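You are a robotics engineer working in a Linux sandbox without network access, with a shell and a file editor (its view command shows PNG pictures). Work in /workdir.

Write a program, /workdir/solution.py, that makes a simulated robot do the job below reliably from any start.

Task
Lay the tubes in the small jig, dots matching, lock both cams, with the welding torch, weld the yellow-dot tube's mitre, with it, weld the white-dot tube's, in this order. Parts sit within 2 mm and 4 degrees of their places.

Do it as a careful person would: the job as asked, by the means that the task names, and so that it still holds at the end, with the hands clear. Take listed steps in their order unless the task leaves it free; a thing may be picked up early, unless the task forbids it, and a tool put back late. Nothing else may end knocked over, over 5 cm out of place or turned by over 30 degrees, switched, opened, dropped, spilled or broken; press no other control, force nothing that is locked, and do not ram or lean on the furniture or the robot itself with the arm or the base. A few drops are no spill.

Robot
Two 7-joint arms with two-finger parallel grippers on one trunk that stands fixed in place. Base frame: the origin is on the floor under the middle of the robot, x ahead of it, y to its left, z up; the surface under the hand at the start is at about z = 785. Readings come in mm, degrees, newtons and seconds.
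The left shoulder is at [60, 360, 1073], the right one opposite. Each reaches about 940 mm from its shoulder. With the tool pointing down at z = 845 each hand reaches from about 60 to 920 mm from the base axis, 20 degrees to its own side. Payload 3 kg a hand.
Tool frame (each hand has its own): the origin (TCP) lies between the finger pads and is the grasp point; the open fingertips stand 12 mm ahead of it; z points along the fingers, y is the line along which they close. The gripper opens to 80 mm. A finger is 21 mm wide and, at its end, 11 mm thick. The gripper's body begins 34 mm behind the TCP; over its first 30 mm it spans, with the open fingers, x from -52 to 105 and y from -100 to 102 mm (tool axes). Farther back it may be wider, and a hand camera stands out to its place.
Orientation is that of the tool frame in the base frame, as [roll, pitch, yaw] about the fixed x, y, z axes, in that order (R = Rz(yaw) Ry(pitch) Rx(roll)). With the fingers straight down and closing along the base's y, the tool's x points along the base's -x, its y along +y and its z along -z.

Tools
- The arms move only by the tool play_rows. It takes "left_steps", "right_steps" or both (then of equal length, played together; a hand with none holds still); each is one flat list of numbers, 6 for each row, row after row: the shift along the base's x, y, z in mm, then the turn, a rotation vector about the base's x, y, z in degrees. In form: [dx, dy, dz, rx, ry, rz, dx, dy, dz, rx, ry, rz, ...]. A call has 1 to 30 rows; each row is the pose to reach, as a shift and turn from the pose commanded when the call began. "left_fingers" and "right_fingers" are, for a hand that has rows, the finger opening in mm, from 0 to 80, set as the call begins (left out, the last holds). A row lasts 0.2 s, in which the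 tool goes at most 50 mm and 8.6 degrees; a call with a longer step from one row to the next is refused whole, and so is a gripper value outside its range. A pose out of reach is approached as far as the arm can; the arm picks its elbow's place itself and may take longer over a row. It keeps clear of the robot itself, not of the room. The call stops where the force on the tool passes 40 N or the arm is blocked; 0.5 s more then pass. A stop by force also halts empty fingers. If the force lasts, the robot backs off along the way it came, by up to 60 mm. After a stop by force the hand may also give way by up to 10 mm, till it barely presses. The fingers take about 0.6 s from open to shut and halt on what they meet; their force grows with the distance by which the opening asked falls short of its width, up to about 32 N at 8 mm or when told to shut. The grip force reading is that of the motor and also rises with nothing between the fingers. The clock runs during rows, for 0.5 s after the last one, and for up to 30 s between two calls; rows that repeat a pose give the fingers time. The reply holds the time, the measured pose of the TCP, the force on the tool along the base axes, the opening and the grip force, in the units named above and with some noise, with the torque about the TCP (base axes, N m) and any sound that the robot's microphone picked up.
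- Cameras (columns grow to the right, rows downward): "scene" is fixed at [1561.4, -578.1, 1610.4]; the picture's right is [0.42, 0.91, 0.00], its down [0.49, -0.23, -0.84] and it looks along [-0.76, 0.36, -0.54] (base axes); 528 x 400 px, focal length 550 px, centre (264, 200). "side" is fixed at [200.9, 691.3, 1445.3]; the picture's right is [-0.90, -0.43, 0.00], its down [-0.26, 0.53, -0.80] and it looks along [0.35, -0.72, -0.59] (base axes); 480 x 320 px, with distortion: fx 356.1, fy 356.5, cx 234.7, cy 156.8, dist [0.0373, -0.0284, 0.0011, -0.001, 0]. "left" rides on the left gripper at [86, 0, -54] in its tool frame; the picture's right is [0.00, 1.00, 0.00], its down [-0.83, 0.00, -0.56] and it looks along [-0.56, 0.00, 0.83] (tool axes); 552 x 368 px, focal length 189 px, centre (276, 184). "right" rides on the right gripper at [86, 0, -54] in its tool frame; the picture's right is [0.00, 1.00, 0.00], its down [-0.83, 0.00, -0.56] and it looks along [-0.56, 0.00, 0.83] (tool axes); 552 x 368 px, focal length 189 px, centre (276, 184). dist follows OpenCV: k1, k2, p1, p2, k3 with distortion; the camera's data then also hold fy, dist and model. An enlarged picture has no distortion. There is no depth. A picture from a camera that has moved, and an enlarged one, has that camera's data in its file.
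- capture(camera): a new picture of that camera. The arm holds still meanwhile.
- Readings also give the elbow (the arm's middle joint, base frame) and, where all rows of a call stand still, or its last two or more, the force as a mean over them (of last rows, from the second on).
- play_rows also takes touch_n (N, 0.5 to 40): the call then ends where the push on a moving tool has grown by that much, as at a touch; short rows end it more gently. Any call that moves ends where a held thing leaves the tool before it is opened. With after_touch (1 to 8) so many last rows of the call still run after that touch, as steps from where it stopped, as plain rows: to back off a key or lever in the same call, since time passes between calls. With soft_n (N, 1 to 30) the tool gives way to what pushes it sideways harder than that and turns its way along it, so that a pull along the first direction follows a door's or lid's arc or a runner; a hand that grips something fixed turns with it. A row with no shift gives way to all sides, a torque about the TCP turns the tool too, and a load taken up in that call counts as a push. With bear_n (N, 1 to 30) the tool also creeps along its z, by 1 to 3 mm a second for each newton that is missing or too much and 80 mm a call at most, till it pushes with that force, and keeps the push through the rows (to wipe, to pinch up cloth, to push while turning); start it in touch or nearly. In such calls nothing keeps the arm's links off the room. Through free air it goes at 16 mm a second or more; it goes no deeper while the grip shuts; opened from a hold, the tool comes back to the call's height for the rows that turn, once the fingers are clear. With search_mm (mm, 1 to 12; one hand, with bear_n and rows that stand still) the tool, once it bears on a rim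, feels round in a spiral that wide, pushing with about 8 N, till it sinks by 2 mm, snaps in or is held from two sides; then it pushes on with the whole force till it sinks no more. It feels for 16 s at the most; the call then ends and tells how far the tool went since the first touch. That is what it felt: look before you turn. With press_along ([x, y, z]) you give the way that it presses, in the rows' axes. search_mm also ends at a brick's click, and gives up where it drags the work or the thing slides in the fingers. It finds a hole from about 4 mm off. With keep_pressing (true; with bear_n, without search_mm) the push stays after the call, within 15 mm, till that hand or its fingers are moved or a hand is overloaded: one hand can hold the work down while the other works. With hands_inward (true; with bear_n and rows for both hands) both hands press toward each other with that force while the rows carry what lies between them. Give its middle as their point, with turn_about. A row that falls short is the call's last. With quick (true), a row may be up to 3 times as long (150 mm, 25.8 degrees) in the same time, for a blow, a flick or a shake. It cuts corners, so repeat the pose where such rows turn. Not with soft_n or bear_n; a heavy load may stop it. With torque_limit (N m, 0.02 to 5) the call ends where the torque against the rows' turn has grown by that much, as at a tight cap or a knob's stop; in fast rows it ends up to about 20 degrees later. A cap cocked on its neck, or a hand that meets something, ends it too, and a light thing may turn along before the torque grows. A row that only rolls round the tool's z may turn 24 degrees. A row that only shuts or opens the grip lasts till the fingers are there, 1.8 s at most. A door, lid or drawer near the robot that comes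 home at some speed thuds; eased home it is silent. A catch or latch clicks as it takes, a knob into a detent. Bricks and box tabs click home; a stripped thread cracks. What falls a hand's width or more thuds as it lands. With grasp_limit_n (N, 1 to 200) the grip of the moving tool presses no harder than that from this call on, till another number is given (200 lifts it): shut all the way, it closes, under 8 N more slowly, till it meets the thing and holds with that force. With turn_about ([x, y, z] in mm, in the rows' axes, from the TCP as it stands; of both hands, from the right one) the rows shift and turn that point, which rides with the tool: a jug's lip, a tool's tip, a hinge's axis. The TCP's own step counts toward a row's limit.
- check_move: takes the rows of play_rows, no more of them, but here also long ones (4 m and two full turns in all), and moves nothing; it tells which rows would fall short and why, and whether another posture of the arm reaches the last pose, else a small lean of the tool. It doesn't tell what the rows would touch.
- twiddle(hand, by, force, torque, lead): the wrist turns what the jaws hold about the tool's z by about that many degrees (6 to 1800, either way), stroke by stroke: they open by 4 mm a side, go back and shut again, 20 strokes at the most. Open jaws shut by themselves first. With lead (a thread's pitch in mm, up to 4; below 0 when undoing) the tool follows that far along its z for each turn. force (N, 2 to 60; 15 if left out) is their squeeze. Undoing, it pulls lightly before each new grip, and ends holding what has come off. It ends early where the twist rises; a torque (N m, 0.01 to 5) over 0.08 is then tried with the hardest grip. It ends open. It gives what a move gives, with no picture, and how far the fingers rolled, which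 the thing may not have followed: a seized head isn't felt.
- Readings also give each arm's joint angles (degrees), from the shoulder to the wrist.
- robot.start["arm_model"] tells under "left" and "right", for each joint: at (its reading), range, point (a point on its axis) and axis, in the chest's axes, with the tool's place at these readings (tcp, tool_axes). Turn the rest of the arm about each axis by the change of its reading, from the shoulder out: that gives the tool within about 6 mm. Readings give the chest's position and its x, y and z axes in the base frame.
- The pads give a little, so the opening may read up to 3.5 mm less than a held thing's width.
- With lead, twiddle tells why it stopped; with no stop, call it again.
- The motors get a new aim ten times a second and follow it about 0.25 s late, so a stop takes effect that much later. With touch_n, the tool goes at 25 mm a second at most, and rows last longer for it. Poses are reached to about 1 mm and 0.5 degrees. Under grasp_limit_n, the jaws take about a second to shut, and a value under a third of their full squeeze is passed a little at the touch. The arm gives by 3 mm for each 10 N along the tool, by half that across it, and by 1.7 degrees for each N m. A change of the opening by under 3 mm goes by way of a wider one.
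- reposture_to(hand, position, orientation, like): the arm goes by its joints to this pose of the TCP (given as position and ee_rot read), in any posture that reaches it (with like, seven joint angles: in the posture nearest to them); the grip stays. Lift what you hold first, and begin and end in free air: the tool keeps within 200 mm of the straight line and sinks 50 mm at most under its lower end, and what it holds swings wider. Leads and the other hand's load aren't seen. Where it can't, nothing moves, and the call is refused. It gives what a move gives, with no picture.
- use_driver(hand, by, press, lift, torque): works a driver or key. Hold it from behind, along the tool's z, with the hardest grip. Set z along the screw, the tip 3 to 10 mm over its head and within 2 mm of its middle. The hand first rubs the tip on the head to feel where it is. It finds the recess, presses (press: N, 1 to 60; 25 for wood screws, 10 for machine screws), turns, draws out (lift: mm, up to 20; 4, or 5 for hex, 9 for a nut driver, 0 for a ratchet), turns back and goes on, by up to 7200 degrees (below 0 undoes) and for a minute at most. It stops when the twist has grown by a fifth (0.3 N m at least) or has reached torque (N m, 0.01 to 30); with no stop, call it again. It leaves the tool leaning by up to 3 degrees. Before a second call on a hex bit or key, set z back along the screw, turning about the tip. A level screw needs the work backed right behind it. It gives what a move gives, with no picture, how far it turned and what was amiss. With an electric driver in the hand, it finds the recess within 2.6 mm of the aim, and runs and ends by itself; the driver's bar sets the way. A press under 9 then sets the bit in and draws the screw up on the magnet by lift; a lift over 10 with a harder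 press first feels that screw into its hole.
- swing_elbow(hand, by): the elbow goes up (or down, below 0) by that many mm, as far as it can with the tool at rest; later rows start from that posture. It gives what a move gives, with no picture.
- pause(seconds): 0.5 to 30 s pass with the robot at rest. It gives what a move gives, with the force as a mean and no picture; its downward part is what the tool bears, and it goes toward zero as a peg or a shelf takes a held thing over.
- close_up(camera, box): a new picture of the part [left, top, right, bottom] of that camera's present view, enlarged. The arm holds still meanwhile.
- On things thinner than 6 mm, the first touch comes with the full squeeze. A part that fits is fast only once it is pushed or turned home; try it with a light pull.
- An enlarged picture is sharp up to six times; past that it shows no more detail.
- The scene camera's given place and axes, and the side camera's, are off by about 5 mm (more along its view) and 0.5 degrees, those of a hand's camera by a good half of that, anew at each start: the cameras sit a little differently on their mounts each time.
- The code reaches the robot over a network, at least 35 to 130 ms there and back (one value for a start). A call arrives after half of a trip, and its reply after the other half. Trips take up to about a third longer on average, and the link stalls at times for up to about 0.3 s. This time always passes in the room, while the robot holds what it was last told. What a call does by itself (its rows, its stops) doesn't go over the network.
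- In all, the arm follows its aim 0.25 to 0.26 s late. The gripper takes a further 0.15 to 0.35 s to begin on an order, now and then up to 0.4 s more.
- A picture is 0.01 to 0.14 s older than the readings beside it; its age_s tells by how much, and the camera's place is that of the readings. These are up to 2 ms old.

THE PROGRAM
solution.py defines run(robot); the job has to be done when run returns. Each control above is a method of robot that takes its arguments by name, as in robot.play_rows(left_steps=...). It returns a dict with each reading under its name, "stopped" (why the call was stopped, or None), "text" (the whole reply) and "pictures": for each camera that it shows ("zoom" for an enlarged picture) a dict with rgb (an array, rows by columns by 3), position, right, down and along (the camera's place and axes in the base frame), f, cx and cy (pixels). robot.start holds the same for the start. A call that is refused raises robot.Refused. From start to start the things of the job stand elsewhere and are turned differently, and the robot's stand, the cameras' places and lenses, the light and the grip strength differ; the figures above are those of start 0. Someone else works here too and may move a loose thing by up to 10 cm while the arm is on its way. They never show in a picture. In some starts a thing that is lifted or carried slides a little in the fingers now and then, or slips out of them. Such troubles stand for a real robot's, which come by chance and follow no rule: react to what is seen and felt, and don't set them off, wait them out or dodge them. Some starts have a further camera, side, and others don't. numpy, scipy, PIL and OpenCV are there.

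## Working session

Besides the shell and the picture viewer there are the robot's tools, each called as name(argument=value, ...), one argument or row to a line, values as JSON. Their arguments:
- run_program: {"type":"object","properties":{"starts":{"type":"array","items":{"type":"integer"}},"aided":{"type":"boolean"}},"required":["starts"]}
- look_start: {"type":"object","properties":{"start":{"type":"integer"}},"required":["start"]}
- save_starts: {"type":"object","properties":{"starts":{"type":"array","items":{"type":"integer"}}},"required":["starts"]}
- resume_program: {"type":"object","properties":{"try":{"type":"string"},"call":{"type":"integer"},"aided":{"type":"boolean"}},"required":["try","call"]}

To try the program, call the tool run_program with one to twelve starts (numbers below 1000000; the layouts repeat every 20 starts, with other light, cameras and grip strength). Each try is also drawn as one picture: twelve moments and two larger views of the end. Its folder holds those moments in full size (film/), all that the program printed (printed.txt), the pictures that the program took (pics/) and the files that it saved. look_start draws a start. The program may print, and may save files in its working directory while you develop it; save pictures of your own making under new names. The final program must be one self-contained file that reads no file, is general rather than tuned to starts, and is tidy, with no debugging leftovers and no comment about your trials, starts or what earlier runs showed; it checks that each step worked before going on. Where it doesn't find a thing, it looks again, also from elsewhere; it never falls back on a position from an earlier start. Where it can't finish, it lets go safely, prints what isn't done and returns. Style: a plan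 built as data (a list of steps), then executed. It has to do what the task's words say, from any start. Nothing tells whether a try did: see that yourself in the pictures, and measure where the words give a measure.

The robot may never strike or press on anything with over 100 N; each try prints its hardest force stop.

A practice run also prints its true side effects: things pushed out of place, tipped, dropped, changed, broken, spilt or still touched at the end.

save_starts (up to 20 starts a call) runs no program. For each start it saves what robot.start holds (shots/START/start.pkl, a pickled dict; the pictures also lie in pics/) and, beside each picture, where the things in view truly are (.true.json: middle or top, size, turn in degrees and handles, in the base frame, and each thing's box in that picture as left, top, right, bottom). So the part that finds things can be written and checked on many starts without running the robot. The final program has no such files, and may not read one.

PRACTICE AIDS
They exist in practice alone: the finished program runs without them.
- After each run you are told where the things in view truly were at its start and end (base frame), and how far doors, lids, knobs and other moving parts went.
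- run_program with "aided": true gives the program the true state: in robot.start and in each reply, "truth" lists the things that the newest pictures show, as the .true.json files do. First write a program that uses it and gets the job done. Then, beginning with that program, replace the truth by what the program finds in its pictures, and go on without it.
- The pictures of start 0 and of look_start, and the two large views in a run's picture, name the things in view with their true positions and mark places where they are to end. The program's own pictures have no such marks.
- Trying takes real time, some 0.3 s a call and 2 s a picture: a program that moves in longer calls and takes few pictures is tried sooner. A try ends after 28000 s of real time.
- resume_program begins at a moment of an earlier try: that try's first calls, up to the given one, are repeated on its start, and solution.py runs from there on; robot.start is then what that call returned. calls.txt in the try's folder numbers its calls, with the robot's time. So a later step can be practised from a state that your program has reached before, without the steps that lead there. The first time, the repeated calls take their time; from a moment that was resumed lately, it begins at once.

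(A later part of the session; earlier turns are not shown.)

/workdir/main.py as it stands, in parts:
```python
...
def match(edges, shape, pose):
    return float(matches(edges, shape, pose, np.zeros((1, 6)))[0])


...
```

run_program(
  starts=[46,62,65,1,10,13,14,23],
  aided=true,
)

```text
start 46: the program ran to its end; ended at 450 s after 219 calls; force stops 0; side effects: none; picture: runs/032_start46/film.png
truly, at the start (base frame, mm): mitred bar middle [616.0, 75.0, 797.0], turned -74.0 degrees; yellow-dot tube middle [667.0, 165.0, 797.0], turned 17.0 degrees; white-dot tube middle [632.0, 292.0, 797.0], turned -43.0 degrees; welding torch middle [627.0, -468.0, 801.0], turned 0.0 degrees; yellow cam lever middle [610.0, -40.0, 811.0], turned to 90.0 degrees (shut 0.0, open 90.0); butt joint plate middle [814.0, 290.0, 787.0], turned -90.0 degrees; white cam lever middle [720.0, -40.0, 811.0], turned to 90.0 degrees (shut 0.0, open 90.0); butt joint plate middle [866.0, 290.0, 787.0], turned -90.0 degrees; torch trigger middle [636.0, -448.0, 802.0], turned to -0.0 degrees (shut 0.0, open 8.0); angle bracket middle [837.0, -150.0, 804.0], turned -90.0 degrees; fillet base plate middle [820.0, -150.0, 787.0], turned -90.0 degrees; box section offcut middle [880.0, 492.0, 812.0], turned 0.0 degrees; channel offcut middle [860.0, 56.0, 810.0], turned -92.0 degrees
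truly, at the end (base frame, mm): mitred bar middle [665.0, -188.0, 807.0], turned -90.0 degrees; yellow-dot tube middle [597.0, -129.0, 807.0], turned -90.0 degrees; white-dot tube middle [732.0, -128.0, 807.0], turned -90.0 degrees; welding torch middle [627.0, -468.0, 801.0], turned 0.0 degrees; torch trigger middle [636.0, -448.0, 802.0], turned to -0.0 degrees (shut 0.0, open 8.0); gas nozzle middle [514.0, -592.0, 800.0], turned 0.0 degrees; butt joint plate middle [814.0, 290.0, 787.0], turned -90.0 degrees; box section offcut middle [880.0, 492.0, 812.0], turned 0.0 degrees; butt joint plate middle [866.0, 290.0, 787.0], turned -90.0 degrees
truly, parts that move: yellow cam lever turns from 0 (shut) to 90 (open) degrees: 90 at the start, 90 to 90 on the way, 90 at the end; white cam lever turns from 0 (shut) to 90 (open) degrees: 90 at the start, 90 to 90 on the way, 90 at the end; torch trigger turns from 0 (shut) to 8 (open) degrees: -0 at the start, -0 to -0 on the way, -0 at the end; near clamp arm turns from 0 (shut) to 85 (open) degrees: 1.3 at the start, 1.3 to 1.3 on the way, 1.3 at the end; near clamp handle turns from 0 (shut) to 60 (open) degrees: -0 at the start, -0 to -0 on the way, -0 at the end
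The job is done.

start 62: the program ran to its end; ended at 280 s after 142 calls; force stops 0; side effects: none; picture: runs/032_start62/film.png
truly, at the start (base frame, mm): mitred bar middle [501.0, 124.0, 797.0], turned 60.0 degrees; yellow-dot tube middle [414.0, 231.0, 797.0], turned -156.0 degrees; white-dot tube middle [556.0, 271.0, 797.0], turned -43.0 degrees; welding torch middle [498.0, -421.0, 801.0], turned -4.0 degrees; angle bracket middle [687.0, -150.0, 804.0], turned -90.0 degrees; white cam lever middle [570.0, -40.0, 811.0], turned to 90.0 degrees (shut 0.0, open 90.0); fillet base plate middle [670.0, -150.0, 787.0], turned -90.0 degrees; yellow cam lever middle [460.0, -40.0, 811.0], turned to 90.0 degrees (shut 0.0, open 90.0); torch trigger middle [509.0, -402.0, 802.0], turned to -0.0 degrees (shut 0.0, open 8.0); channel offcut middle [710.0, -21.0, 810.0], turned -90.0 degrees; near frame rail middle [845.0, -108.0, 869.0], turned -90.0 degrees; near clamp arm middle [869.0, -381.0, 900.0], turned to 1.3 degrees (shut 0.0, open 85.0); near clamp handle middle [901.0, -381.0, 950.0], turned to -0.0 degrees (shut 0.0, open 60.0); butt joint plate middle [664.0, 290.0, 787.0], turned -90.0 degrees; channel offcut middle [710.0, 56.0, 810.0], turned -92.0 degrees; butt joint plate middle [716.0, 290.0, 787.0], turned -90.0 degrees
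truly, at the end (base frame, mm): mitred bar middle [515.0, -188.0, 807.0], turned -90.0 degrees; yellow-dot tube middle [448.0, -129.0, 807.0], turned -90.0 degrees; white-dot tube middle [583.0, -129.0, 807.0], turned -90.0 degrees; welding torch middle [498.0, -421.0, 801.0], turned -4.0 degrees; torch trigger middle [509.0, -402.0, 802.0], turned to -0.0 degrees (shut 0.0, open 8.0); box section offcut middle [730.0, 492.0, 812.0], turned 0.0 degrees; gas nozzle middle [374.0, -535.0, 800.0], turned -4.0 degrees; butt joint plate middle [664.0, 290.0, 787.0], turned -90.0 degrees; torch cable middle [815.0, -464.0, 850.0]; butt joint plate middle [716.0, 290.0, 787.0], turned -90.0 degrees; near clamp arm middle [869.0, -381.0, 900.0], turned to 1.3 degrees (shut 0.0, open 85.0); square tube middle [864.0, 461.0, 865.0], turned 0.0 degrees; near clamp handle middle [901.0, -381.0, 950.0], turned to -0.0 degrees (shut 0.0, open 60.0); first ram pusher middle [852.0, -566.0, 877.0], slid to 21.7 (shut 0.0, open 25.0); square tube middle [867.0, 483.0, 865.0], turned 0.0 degrees; square tube middle [870.0, 504.0, 865.0], turned 0.0 degrees
truly, parts that move: white cam lever turns from 0 (shut) to 90 (open) degrees: 90 at the start, 90 to 90 on the way, 90 at the end; yellow cam lever turns from 0 (shut) to 90 (open) degrees: 90 at the start, 84.8 to 90 on the way, 84.8 at the end; torch trigger turns from 0 (shut) to 8 (open) degrees: -0 at the start, -0 to -0 on the way, -0 at the end; near clamp arm turns from 0 (shut) to 85 (open) degrees: 1.3 at the start, 1.3 to 1.3 on the way, 1.3 at the end; near clamp handle turns from 0 (shut) to 60 (open) degrees: -0 at the start, -0 to -0 on the way, -0 at the end; first ram pusher slides from 0 (shut) to 25 (open) mm: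 21.7 at the start, 21.7 to 21.7 on the way, 21.7 at the end
The job is done.

start 65: the program ran to its end; ended at 308 s after 164 calls; force stops 0; side effects: none; picture: runs/032_start65/film.png
truly, at the start (base frame, mm): mitred bar middle [549.0, 204.0, 797.0], turned 66.0 degrees; yellow-dot tube middle [654.0, 379.0, 797.0], turned 34.0 degrees; white-dot tube middle [515.0, 374.0, 797.0], turned -80.0 degrees; welding torch middle [592.0, -314.0, 801.0], turned -2.0 degrees; yellow cam lever middle [560.0, 60.0, 811.0], turned to 90.0 degrees (shut 0.0, open 90.0); white cam lever middle [670.0, 60.0, 811.0], turned to 90.0 degrees (shut 0.0, open 90.0); butt joint plate middle [764.0, 390.0, 787.0], turned -90.0 degrees; torch trigger middle [603.0, -294.0, 802.0], turned to -0.0 degrees (shut 0.0, open 8.0); angle bracket middle [787.0, -50.0, 804.0], turned -90.0 degrees; fillet base plate middle [770.0, -50.0, 787.0], turned -90.0 degrees; butt joint plate middle [816.0, 390.0, 787.0], turned -90.0 degrees
truly, at the end (base frame, mm): mitred bar middle [615.0, -88.0, 807.0], turned -90.0 degrees; yellow-dot tube middle [547.0, -29.0, 807.0], turned -90.0 degrees; white-dot tube middle [682.0, -29.0, 807.0], turned -90.0 degrees; welding torch middle [592.0, -314.0, 801.0], turned -2.0 degrees; gas nozzle middle [473.0, -431.0, 800.0], turned -2.0 degrees; torch trigger middle [603.0, -294.0, 802.0], turned to -0.0 degrees (shut 0.0, open 8.0); butt joint plate middle [764.0, 390.0, 787.0], turned -90.0 degrees; butt joint plate middle [816.0, 390.0, 787.0], turned -90.0 degrees; box section offcut middle [830.0, 592.0, 812.0], turned 0.0 degrees; tube offcut middle [838.0, -620.0, 800.0], turned -35.0 degrees; torch cable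 middle [922.0, -379.0, 852.0]; first ram pusher middle [952.0, -466.0, 877.0], slid to 21.7 (shut 0.0, open 25.0)
truly, parts that move: yellow cam lever turns from 0 (shut) to 90 (open) degrees: 90 at the start, 90 to 90 on the way, 90 at the end; white cam lever turns from 0 (shut) to 90 (open) degrees: 90 at the start, 90 to 90 on the way, 90 at the end; torch trigger turns from 0 (shut) to 8 (open) degrees: -0 at the start, -0 to -0 on the way, -0 at the end; near clamp arm turns from 0 (shut) to 85 (open) degrees: 1.3 at the start, 1.3 to 1.3 on the way, 1.3 at the end; first ram pusher slides from 0 (shut) to 25 (open) mm: 21.7 at the start, 21.7 to 21.7 on the way, 21.7 at the end; near clamp handle turns from 0 (shut) to 60 (open) degrees: -0 at the start, -0 to -0 on the way, -0 at the end
The job is done.

start 1: the program ran to its end; ended at 655 s after 294 calls; force stops 0; side effects: none; picture: runs/032_start1/film.png
truly, at the start (base frame, mm): mitred bar middle [435.0, 112.0, 797.0], turned -89.0 degrees; yellow-dot tube middle [464.0, 188.0, 797.0], turned -10.0 degrees; white-dot tube middle [350.0, 308.0, 797.0], turned 63.0 degrees; welding torch middle [436.0, -430.0, 800.0], turned -3.0 degrees; near frame rail middle [795.0, -58.0, 869.0], turned -90.0 degrees; angle bracket middle [637.0, -100.0, 804.0], turned -90.0 degrees; fillet base plate middle [620.0, -100.0, 787.0], turned -90.0 degrees; near clamp handle middle [851.0, -331.0, 950.0], turned to -0.0 degrees (shut 0.0, open 60.0); near clamp arm middle [819.0, -331.0, 900.0], turned to 1.3 degrees (shut 0.0, open 85.0); channel offcut middle [660.0, 29.0, 810.0], turned -90.0 degrees; torch cable middle [531.0, -333.0, 822.0]; white cam lever middle [520.0,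 10.0, 811.0], turned to 90.0 degrees (shut 0.0, open 90.0); butt joint plate middle [614.0, 340.0, 787.0], turned -90.0 degrees; channel offcut middle [660.0, 106.0, 810.0], turned -92.0 degrees; yellow cam lever middle [410.0, 10.0, 811.0], turned to 90.0 degrees (shut 0.0, open 90.0); butt joint plate middle [666.0, 340.0, 787.0], turned -90.0 degrees
truly, at the end (base frame, mm): mitred bar middle [464.0, -138.0, 807.0], turned -90.0 degrees; yellow-dot tube middle [398.0, -79.0, 807.0], turned -90.0 degrees; white-dot tube middle [533.0, -81.0, 807.0], turned -90.0 degrees; welding torch middle [437.0, -433.0, 798.0], turned -1.0 degrees; torch cable middle [485.0, -363.0, 824.0]; torch trigger middle [447.0, -413.0, 800.0], turned to -0.0 degrees (shut 0.0, open 8.0); butt joint plate middle [614.0, 340.0, 787.0], turned -90.0 degrees; box section offcut middle [680.0, 542.0, 812.0], turned 0.0 degrees; butt joint plate middle [666.0, 340.0, 787.0], turned -90.0 degrees; first ram pusher middle [802.0, -516.0, 877.0], slid to 21.7 (shut 0.0, open 25.0); near clamp arm middle [819.0, -331.0, 900.0], turned to 1.3 degrees (shut 0.0, open 85.0); square tube middle [814.0, 511.0, 865.0], turned 0.0 degrees; near clamp handle middle [851.0, -331.0, 950.0], turned to -0.0 degrees (shut 0.0, open 60.0); square tube middle [817.0, 533.0, 865.0], turned 0.0 degrees; square tube middle [820.0, 554.0, 865.0], turned 0.0 degrees; gas nozzle middle [319.0, -552.0, 795.0], turned -1.0 degrees
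truly, parts that move: near clamp handle turns from 0 (shut) to 60 (open) degrees: -0 at the start, -0 to -0 on the way, -0 at the end; near clamp arm turns from 0 (shut) to 85 (open) degrees: 1.3 at the start, 1.3 to 1.3 on the way, 1.3 at the end; white cam lever turns from 0 (shut) to 90 (open) degrees: 90 at the start, 90 to 90 on the way, 90 at the end; yellow cam lever turns from 0 (shut) to 90 (open) degrees: 90 at the start, 89.8 to 90 on the way, 89.8 at the end; torch trigger turns from 0 (shut) to 8 (open) degrees: -0 at the start, -0 to -0 on the way, -0 at the end; first ram pusher slides from 0 (shut) to 25 (open) mm: 21.7 at the start, 21.7 to 21.7 on the way, 21.7 at the end
The job is done.

start 10: the program ran to its end; ended at 291 s after 156 calls; force stops 0; side effects: none; picture: runs/032_start10/film.png
truly, at the start (base frame, mm): mitred bar middle [603.0, 272.0, 797.0], turned 104.0 degrees; yellow-dot tube middle [582.0, 437.0, 797.0], turned -164.0 degrees; white-dot tube middle [591.0, 357.0, 797.0], turned -170.0 degrees; welding torch middle [631.0, -313.0, 802.0], turned 3.0 degrees; yellow cam lever middle [610.0, 110.0, 811.0], turned to 90.0 degrees (shut 0.0, open 90.0); white cam lever middle [720.0, 110.0, 811.0], turned to 90.0 degrees (shut 0.0, open 90.0); angle bracket middle [837.0, 0.0, 804.0], turned -90.0 degrees; torch trigger middle [640.0, -292.0, 802.0], turned to -0.0 degrees (shut 0.0, open 8.0); fillet base plate middle [820.0, 0.0, 787.0], turned -90.0 degrees; channel offcut middle [860.0, 129.0, 810.0], turned -90.0 degrees
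truly, at the end (base frame, mm): mitred bar middle [665.0, -38.0, 807.0], turned -90.0 degrees; yellow-dot tube middle [598.0, 21.0, 807.0], turned -90.0 degrees; white-dot tube middle [733.0, 22.0, 807.0], turned -90.0 degrees; welding torch middle [631.0, -313.0, 802.0], turned 3.0 degrees; gas nozzle middle [524.0, -441.0, 800.0], turned 3.0 degrees; torch trigger middle [640.0, -292.0, 802.0], turned to -0.0 degrees (shut 0.0, open 8.0); butt joint plate middle [814.0, 440.0, 787.0], turned -90.0 degrees; yellow cam lever middle [610.0, 110.0, 811.0], turned to 90.0 degrees (shut 0.0, open 90.0); butt joint plate middle [866.0, 440.0, 787.0], turned -90.0 degrees; earth magnet middle [540.0, -813.0, 816.0], turned -90.0 degrees; white cam lever middle [720.0, 110.0, 811.0], turned to 90.0 degrees (shut 0.0, open 90.0); wire speed dial middle [766.0, -824.0, 1004.0], turned to 120.0 degrees (shut 0.0, open 240.0)
truly, parts that move: yellow cam lever turns from 0 (shut) to 90 (open) degrees: 90 at the start, 90 to 90 on the way, 90 at the end; white cam lever turns from 0 (shut) to 90 (open) degrees: 90 at the start, 90 to 90 on the way, 90 at the end; torch trigger turns from 0 (shut) to 8 (open) degrees: -0 at the start, -0 to -0 on the way, -0 at the end; near clamp arm turns from 0 (shut) to 85 (open) degrees: 1.3 at the start, 1.3 to 1.3 on the way, 1.3 at the end; wire speed dial turns from 0 (shut) to 240 (open) degrees: 120 at the start, 120 to 120 on the way, 120 at the end; near clamp handle turns from 0 (shut) to 60 (open) degrees: -0 at the start, -0 to -0 on the way, -0 at the end
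The job is done.

start 13: the program ran to its end; ended at 1722 s after 697 calls; force stops 0; side effects: none; picture: runs/032_start13/film.png
truly, at the start (base frame, mm): mitred bar middle [474.0, 243.0, 797.0], turned -85.0 degrees; yellow-dot tube middle [541.0, 296.0, 797.0], turned 5.0 degrees; white-dot tube middle [489.0, 378.0, 797.0], turned 31.0 degrees; welding torch middle [533.0, -293.0, 801.0], turned -1.0 degrees; angle bracket middle [737.0, 0.0, 804.0], turned -90.0 degrees; fillet base plate middle [720.0, 0.0, 787.0], turned -90.0 degrees; near frame rail middle [896.0, 42.0, 869.0], turned -90.0 degrees; white cam lever middle [620.0, 110.0, 811.0], turned to 90.0 degrees (shut 0.0, open 90.0); near clamp handle middle [951.0, -231.0, 950.0], turned to -0.0 degrees (shut 0.0, open 60.0); near clamp arm middle [919.0, -231.0, 900.0], turned to 1.3 degrees (shut 0.0, open 85.0); yellow cam lever middle [510.0, 110.0, 811.0], turned to 90.0 degrees (shut 0.0, open 90.0); channel offcut middle [760.0, 129.0, 810.0], turned -90.0 degrees; torch trigger middle [543.0, -273.0, 802.0], turned to -0.0 degrees (shut 0.0, open 8.0); torch cable middle [904.0, -282.0, 861.0]; channel offcut middle [760.0, 206.0, 810.0], turned -92.0 degrees; butt joint plate middle [714.0, 440.0, 787.0], turned -90.0 degrees
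truly, at the end (base frame, mm): mitred bar middle [565.0, -38.0, 807.0], turned -90.0 degrees; yellow-dot tube middle [497.0, 22.0, 807.0], turned -90.0 degrees; white-dot tube middle [633.0, 20.0, 807.0], turned -90.0 degrees; welding torch middle [533.0, -293.0, 801.0], turned -1.0 degrees; gas nozzle middle [417.0, -415.0, 800.0], turned -1.0 degrees; torch trigger middle [543.0, -273.0, 802.0], turned to -0.0 degrees (shut 0.0, open 8.0); butt joint plate middle [714.0, 440.0, 787.0], turned -90.0 degrees; butt joint plate middle [766.0, 440.0, 787.0], turned -90.0 degrees; tube offcut middle [788.0, -570.0, 800.0], turned -35.0 degrees; box section offcut middle [780.0, 642.0, 812.0], turned 0.0 degrees; channel offcut middle [760.0, 206.0, 810.0], turned -92.0 degrees; first ram pusher middle [902.0, -416.0, 877.0], slid to 21.7 (shut 0.0, open 25.0); tube offcut middle [785.0, -640.0, 800.0], turned -25.0 degrees; wire speed dial middle [666.0, -824.0, 1004.0], turned to 120.0 degrees (shut 0.0, open 240.0); yellow cam lever middle [510.0, 110.0, 811.0], turned to 90.0 degrees (shut 0.0, open 90.0); white cam lever middle [620.0, 110.0, 811.0], turned to 90.0 degrees (shut 0.0, open 90.0)
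truly, parts that move: white cam lever turns from 0 (shut) to 90 (open) degrees: 90 at the start, 90 to 90 on the way, 90 at the end; near clamp handle turns from 0 (shut) to 60 (open) degrees: -0 at the start, -0 to -0 on the way, -0 at the end; near clamp arm turns from 0 (shut) to 85 (open) degrees: 1.3 at the start, 1.3 to 1.3 on the way, 1.3 at the end; yellow cam lever turns from 0 (shut) to 90 (open) degrees: 90 at the start, 90 to 90 on the way, 90 at the end; torch trigger turns from 0 (shut) to 8 (open) degrees: -0 at the start, -0 to -0 on the way, -0 at the end; first ram pusher slides from 0 (shut) to 25 (open) mm: 21.7 at the start, 21.7 to 21.7 on the way, 21.7 at the end; wire speed dial turns from 0 (shut) to 240 (open) degrees: 120 at the start, 120 to 120 on the way, 120 at the end
The job is done.

start 14: the program ran to its end; ended at 192 s after 109 calls; force stops 0; side effects: none; picture: runs/032_start14/film.png
truly, at the start (base frame, mm): mitred bar middle [558.0, 69.0, 797.0], turned 96.0 degrees; yellow-dot tube middle [629.0, 191.0, 797.0], turned -116.0 degrees; white-dot tube middle [541.0, 309.0, 797.0], turned -99.0 degrees; welding torch middle [531.0, -463.0, 802.0], turned 2.0 degrees; butt joint plate middle [714.0, 290.0, 787.0], turned -90.0 degrees; yellow cam lever middle [510.0, -40.0, 811.0], turned to 90.0 degrees (shut 0.0, open 90.0); butt joint plate middle [766.0, 290.0, 787.0], turned -90.0 degrees; white cam lever middle [620.0, -40.0, 811.0], turned to 90.0 degrees (shut 0.0, open 90.0); torch trigger middle [539.0, -443.0, 802.0], turned to -0.0 degrees (shut 0.0, open 8.0); box section offcut middle [780.0, 492.0, 812.0], turned 0.0 degrees; angle bracket middle [737.0, -150.0, 804.0], turned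 -90.0 degrees; fillet base plate middle [720.0, -150.0, 787.0], turned -90.0 degrees; channel offcut middle [760.0, 56.0, 810.0], turned -92.0 degrees; square tube middle [914.0, 462.0, 865.0], turned 0.0 degrees; channel offcut middle [760.0, -21.0, 810.0], turned -90.0 degrees; square tube middle [917.0, 483.0, 865.0], turned 0.0 degrees
truly, at the end (base frame, mm): mitred bar middle [565.0, -187.0, 807.0], turned -90.0 degrees; yellow-dot tube middle [498.0, -128.0, 807.0], turned -90.0 degrees; white-dot tube middle [633.0, -130.0, 807.0], turned -90.0 degrees; welding torch middle [531.0, -463.0, 802.0], turned 2.0 degrees; torch trigger middle [539.0, -443.0, 802.0], turned to -0.0 degrees (shut 0.0, open 8.0); gas nozzle middle [421.0, -591.0, 800.0], turned 2.0 degrees; box section offcut middle [780.0, 492.0, 812.0], turned 0.0 degrees; butt joint plate middle [714.0, 290.0, 787.0], turned -90.0 degrees; butt joint plate middle [766.0, 290.0, 787.0], turned -90.0 degrees; torch cable middle [897.0, -432.0, 859.0]; near clamp arm middle [919.0, -381.0, 900.0], turned to 1.3 degrees (shut 0.0, open 85.0); square tube middle [914.0, 462.0, 865.0], turned 0.0 degrees; first ram pusher middle [902.0, -566.0, 877.0], slid to 21.7 (shut 0.0, open 25.0); square tube middle [917.0, 483.0, 865.0], turned 0.0 degrees; near clamp handle middle [951.0, -381.0, 950.0], turned to -0.0 degrees (shut 0.0, open 60.0); square tube middle [920.0, 504.0, 865.0], turned 0.0 degrees
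truly, parts that move: yellow cam lever turns from 0 (shut) to 90 (open) degrees: 90 at the start, 90 to 90 on the way, 90 at the end; white cam lever turns from 0 (shut) to 90 (open) degrees: 90 at the start, 90 to 90 on the way, 90 at the end; torch trigger turns from 0 (shut) to 8 (open) degrees: -0 at the start, -0 to -0 on the way, -0 at the end; near clamp arm turns from 0 (shut) to 85 (open) degrees: 1.3 at the start, 1.3 to 1.3 on the way, 1.3 at the end; first ram pusher slides from 0 (shut) to 25 (open) mm: 21.7 at the start, 21.7 to 21.7 on the way, 21.7 at the end; near clamp handle turns from 0 (shut) to 60 (open) degrees: -0 at the start, -0 to -0 on the way, -0 at the end
The job is done.

start 23: the program ran to its end; ended at 727 s after 288 calls; force stops 0; side effects: leg side a on the floor; picture: runs/032_start23/film.png
truly, at the start (base frame, mm): mitred bar middle [680.0, 133.0, 797.0], turned -114.0 degrees; yellow-dot tube middle [576.0, 53.0, 797.0], turned -177.0 degrees; white-dot tube middle [631.0, 307.0, 797.0], turned -77.0 degrees; welding torch middle [641.0, -416.0, 801.0], turned -4.0 degrees; yellow cam lever middle [610.0, -40.0, 811.0], turned to 90.0 degrees (shut 0.0, open 90.0); white cam lever middle [720.0, -40.0, 811.0], turned to 90.0 degrees (shut 0.0, open 90.0); butt joint plate middle [814.0, 290.0, 787.0], turned -90.0 degrees
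truly, at the end (base frame, mm): mitred bar middle [665.0, -187.0, 807.0], turned -90.0 degrees; yellow-dot tube middle [321.0, 194.0, 12.0], turned -83.0 degrees; white-dot tube middle [631.0, 307.0, 797.0], turned -77.0 degrees; welding torch middle [641.0, -416.0, 801.0], turned -4.0 degrees; gas nozzle middle [519.0, -531.0, 800.0], turned -4.0 degrees; torch trigger middle [652.0, -396.0, 802.0], turned to -0.0 degrees (shut 0.0, open 8.0); butt joint plate middle [814.0, 290.0, 787.0], turned -90.0 degrees; box section offcut middle [880.0, 492.0, 812.0], turned 0.0 degrees; butt joint plate middle [866.0, 290.0, 787.0], turned -90.0 degrees
truly, parts that move: yellow cam lever turns from 0 (shut) to 90 (open) degrees: 90 at the start, 90 to 90 on the way, 90 at the end; white cam lever turns from 0 (shut) to 90 (open) degrees: 90 at the start, 90 to 90 on the way, 90 at the end; torch trigger turns from 0 (shut) to 8 (open) degrees: -0 at the start, -0 to -0 on the way, -0 at the end; near clamp arm turns from 0 (shut) to 85 (open) degrees: 1.3 at the start, 1.3 to 1.3 on the way, 1.3 at the end; near clamp handle turns from 0 (shut) to 60 (open) degrees: -0 at the start, -0 to -0 on the way, -0 at the end
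Could not lay the yellow-dot tube: the yellow-dot tube was not found.
Not done: lay the yellow-dot tube; lay the white-dot tube; put back any part that was knocked.
```

```bash
cd /workdir; cat > ev.py <<'EOF'
import sys,glob,re
for r in sorted(glob.glob('runs/'+sys.argv[1])):
    print('==',r[5:],open(r+'/printed.txt').read().strip()[-200:]); n=0; out=[]
    for l in open(r+'/log.txt'):
        t=l.strip(); m=re.match(r'#(\d+)',t)
        if m: n=m.group(1)
        if 'left the tool' in t: out.append(f'#{n} SLIP')
        elif t.startswith('DROP'): out.append(f'#{n} drop')
        elif 'REFUSED' in t or 'real s' in t: out.append(t[:150])
        elif 'out of reach' in t: out.append(f'#{n} reach')
        elif 'passed 40' in t or 'blocked' in t: out.append(f'#{n} FORCE')
        elif t.startswith('= search_fallen None'): out.append('fallen None')
        elif t.startswith('= search_fallen'): fal=1; out.append('F')
        elif t.startswith('true') and out and (out[-1] in('F','fallen None')):
            out[-1]+=' '+re.sub(r' +',' ',re.sub(r'(\.\d)\d(?=[ \]])',r'\1',t[5:]))
        elif re.match(r'> (rearrange|set_down|bear_along)',t): out.append(f'#{n} '+t[2:].split(':')[0])
        elif re.match(r'< (set_down|pick_part):\w+ None',t) or re.match(r'< (seat_part|is_seated):\w+ False',t): out.append(t[2:].replace('_part','').replace(' False','!').replace(' None','!'))
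        elif re.match(r'< lay:',t): out.append('['+t[2:].split()[0]+']\n')
    print(' '+'; '.join(out))
EOF
python3 ev.py '032*'
```

```text
== 032_start1 The job is done.
 #59 drop; is_seated:red!; F red err [-1.2 0.3 -0.4] tilt 23/25 q 0.65; #73 rearrange; #77 set_down; #100 drop; is_seated:red!; fallen None MISSED (440.0 107.0 797.00) 90; F red err [-0.7 -0.3 -0.4] tilt 91/90 q 0.73; #123 rearrange; #128 set_down; #132 bear_along; F red err [-1.3 -0.3 -0.1] tilt 179/180 q 0.66; #149 rearrange; #152 set_down; #156 bear_along; F red err [-1.1 -0.0 0.1] tilt 91/90 q 0.65; #173 rearrange; #176 set_down; #180 bear_along; #189 reach; #192 reach; #195 reach; #198 reach; #209 drop; is_seated:red!; F red err [-0.8 -0.3 -0.6] tilt 2/0 q 0.62; [lay:red]
; [lay:yellow]
; [lay:white]
; real s 1233.85
== 032_start10 The job is done.
 [lay:red]
; [lay:yellow]
; #88 drop; is_seated:white!; pick:white!; #114 rearrange; #117 set_down; [lay:white]
; real s 341.62
== 032_start13 The job is done.
 #46 drop; is_seated:red!; [lay:red]
; #92 drop; is_seated:yellow!; fallen None MISSED (498.0 65.0 818.00) 90; fallen None MISSED (498.0 65.0 818.00) 90; F yellow err [-0.8 0.6 1.1] tilt 87/90 q 0.58; #125 rearrange; #128 set_down; #132 bear_along; F yellow err [-0.4 -0.8 0.2] tilt 94/90 q 0.57; #150 rearrange; #153 set_down; #157 bear_along; F yellow err [ 0.2 -1.5 0.4] tilt 94/90 q 0.57; #175 rearrange; #178 set_down; #182 bear_along; [lay:yellow]
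; #231 drop; is_seated:white!; F white err [ 0.9 0.8 -0.0] tilt 89/90 q 0.62; #244 rearrange; #247 set_down; #251 bear_along; F white err [-0.1 -1.0 0.3] tilt 93/90 q 0.57; #269 rearrange; #272 set_down; #276 bear_along; F white err [ 0.5 -1.4 -0.6] tilt 92/90 q 0.58; #294 rearrange; #297 set_down; #301 bear_along; F white err [ 0.3 -0.9 0.9] tilt 93/90 q 0.61; #319 rearrange; #322 set_down; #326 bear_along; F white err [ 0.1 -1.5 0.0] tilt 93/90 q 0.58; #344 rearrange; #347 set_down; #351 bear_along; F white err [ 0.4 -0.7 1.3] tilt 94/90 q 0.58; #369 rearrange; #374 set_down; #378 bear_along; F white err [ 0.1 -1.8 0.4] tilt 94/90 q 0.59; #396 rearrange; #399 set_down; #403 bear_along; F white err [ 0.6 -0.6 0.7] tilt 93/90 q 0.57; #421 rearrange; #424 set_down; #428 bear_along; F white err [ 0.6 -0.8 0.3] tilt 93/90 q 0.59; #446 rearrange; #449 set_down; #453 bear_along; F white err [-0.4 -1.7 0.1] tilt 92/90 q 0.57; #471 rearrange; #474 set_down; #478 bear_along; F white err [-0.2 -1.0 0.5] tilt 93/90 q 0.60; #496 rearrange; #499 set_down; #503 bear_along; F white err [-0.3 -1.3 0.4 ] tilt 93/90 q 0.59; #521 rearrange; #524 set_down; #528 bear_along; F white err [-0.3 -1.2 0.7] tilt 93/90 q 0.59; #546 rearrange; #551 set_down; #555 bear_along; F white err [-0.1 -2.0 -0.6] tilt 94/90 q 0.58; #573 rearrange; #576 set_down; #580 bear_along; F white err [ 0.4 -0.9 -0.1] tilt 94/90 q 0.57; #598 rearrange; #601 set_down; #605 bear_along; F white err [-0.3 -0.8 0.7] tilt 93/90 q 0.58; #623 rearrange; #626 set_down; #630 bear_along; F white err [ 0.1 -1.3 1.0] tilt 92/90 q 0.58; #648 rearrange; #651 set_down; #655 bear_along; [lay:white]
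; real s 1950.68
== 032_start14 The job is done.
 [lay:red]
; [lay:yellow]
; [lay:white]
; real s 230.00
== 032_start23 Could not lay the yellow-dot tube: the yellow-dot tube was not found.
Not done: lay the yellow-dot tube; lay the white-dot tube; put back any part that was knocked.
 #46 drop; is_seated:red!; F red err [-0.6 0.5 0.4] tilt 178/180 q 0.66; #60 rearrange; #63 set_down; #67 bear_along; F red err [0.1 0.3 1.4] tilt 93/90 q 0.65; #85 rearrange; #90 set_down; #94 bear_along; F red err [-1.0 -0.5 0.4] tilt 178/180 q 0.56; #112 rearrange; #115 set_down; #119 bear_along; F red err [ 0.1 -0.3 1.1] tilt 90/90 q 0.61; #137 rearrange; #140 set_down; #144 bear_along; [lay:red]
; #194 drop; is_seated:yellow!; fallen None MISSED (321.0 194.0 12.00) 180; fallen None MISSED (321.0 194.0 12.00) 180; fallen None MISSED (321.0 194.0 12.00) 180; fallen None MISSED (321.0 194.0 12.00) 180; fallen None MISSED (321.0 194.0 12.00) 180; fallen None MISSED (321.0 194.0 12.00) 180; fallen None MISSED (321.0 194.0 12.00) 180; fallen None MISSED (321.0 194.0 12.00) 180; fallen None MISSED (321.0 194.0 12.00) 180; real s 865.50
== 032_start46 The job is done.
 pick:red!; #61 drop; is_seated:red!; [lay:red]
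; #105 drop; is_seated:yellow!; F yellow err [ 0.4 -0.1 0.4] tilt 1/0 q 0.60; #128 drop; is_seated:yellow!; F yellow err [-0.1 1.1 0.1] tilt 1/0 q 0.61; pick:yellow!; F yellow err [-0.5 0.5 -0.5] tilt 1/0 q 0.62; #157 rearrange; #162 set_down; [lay:yellow]
; [lay:white]
; real s 537.44
== 032_start62 The job is done.
 #48 drop; is_seated:red!; F red err [1.1 0.2 0.1] tilt 47/47 q 0.65; #61 rearrange; #64 set_down; set_down:red!; [lay:red]
; [lay:yellow]
; [lay:white]
; real s 342.75
== 032_start65 The job is done.
 [lay:red]
; [lay:yellow]
; #89 drop; is_seated:white!; pick:white!; #114 rearrange; #117 set_down; [lay:white]
; real s 364.90
```

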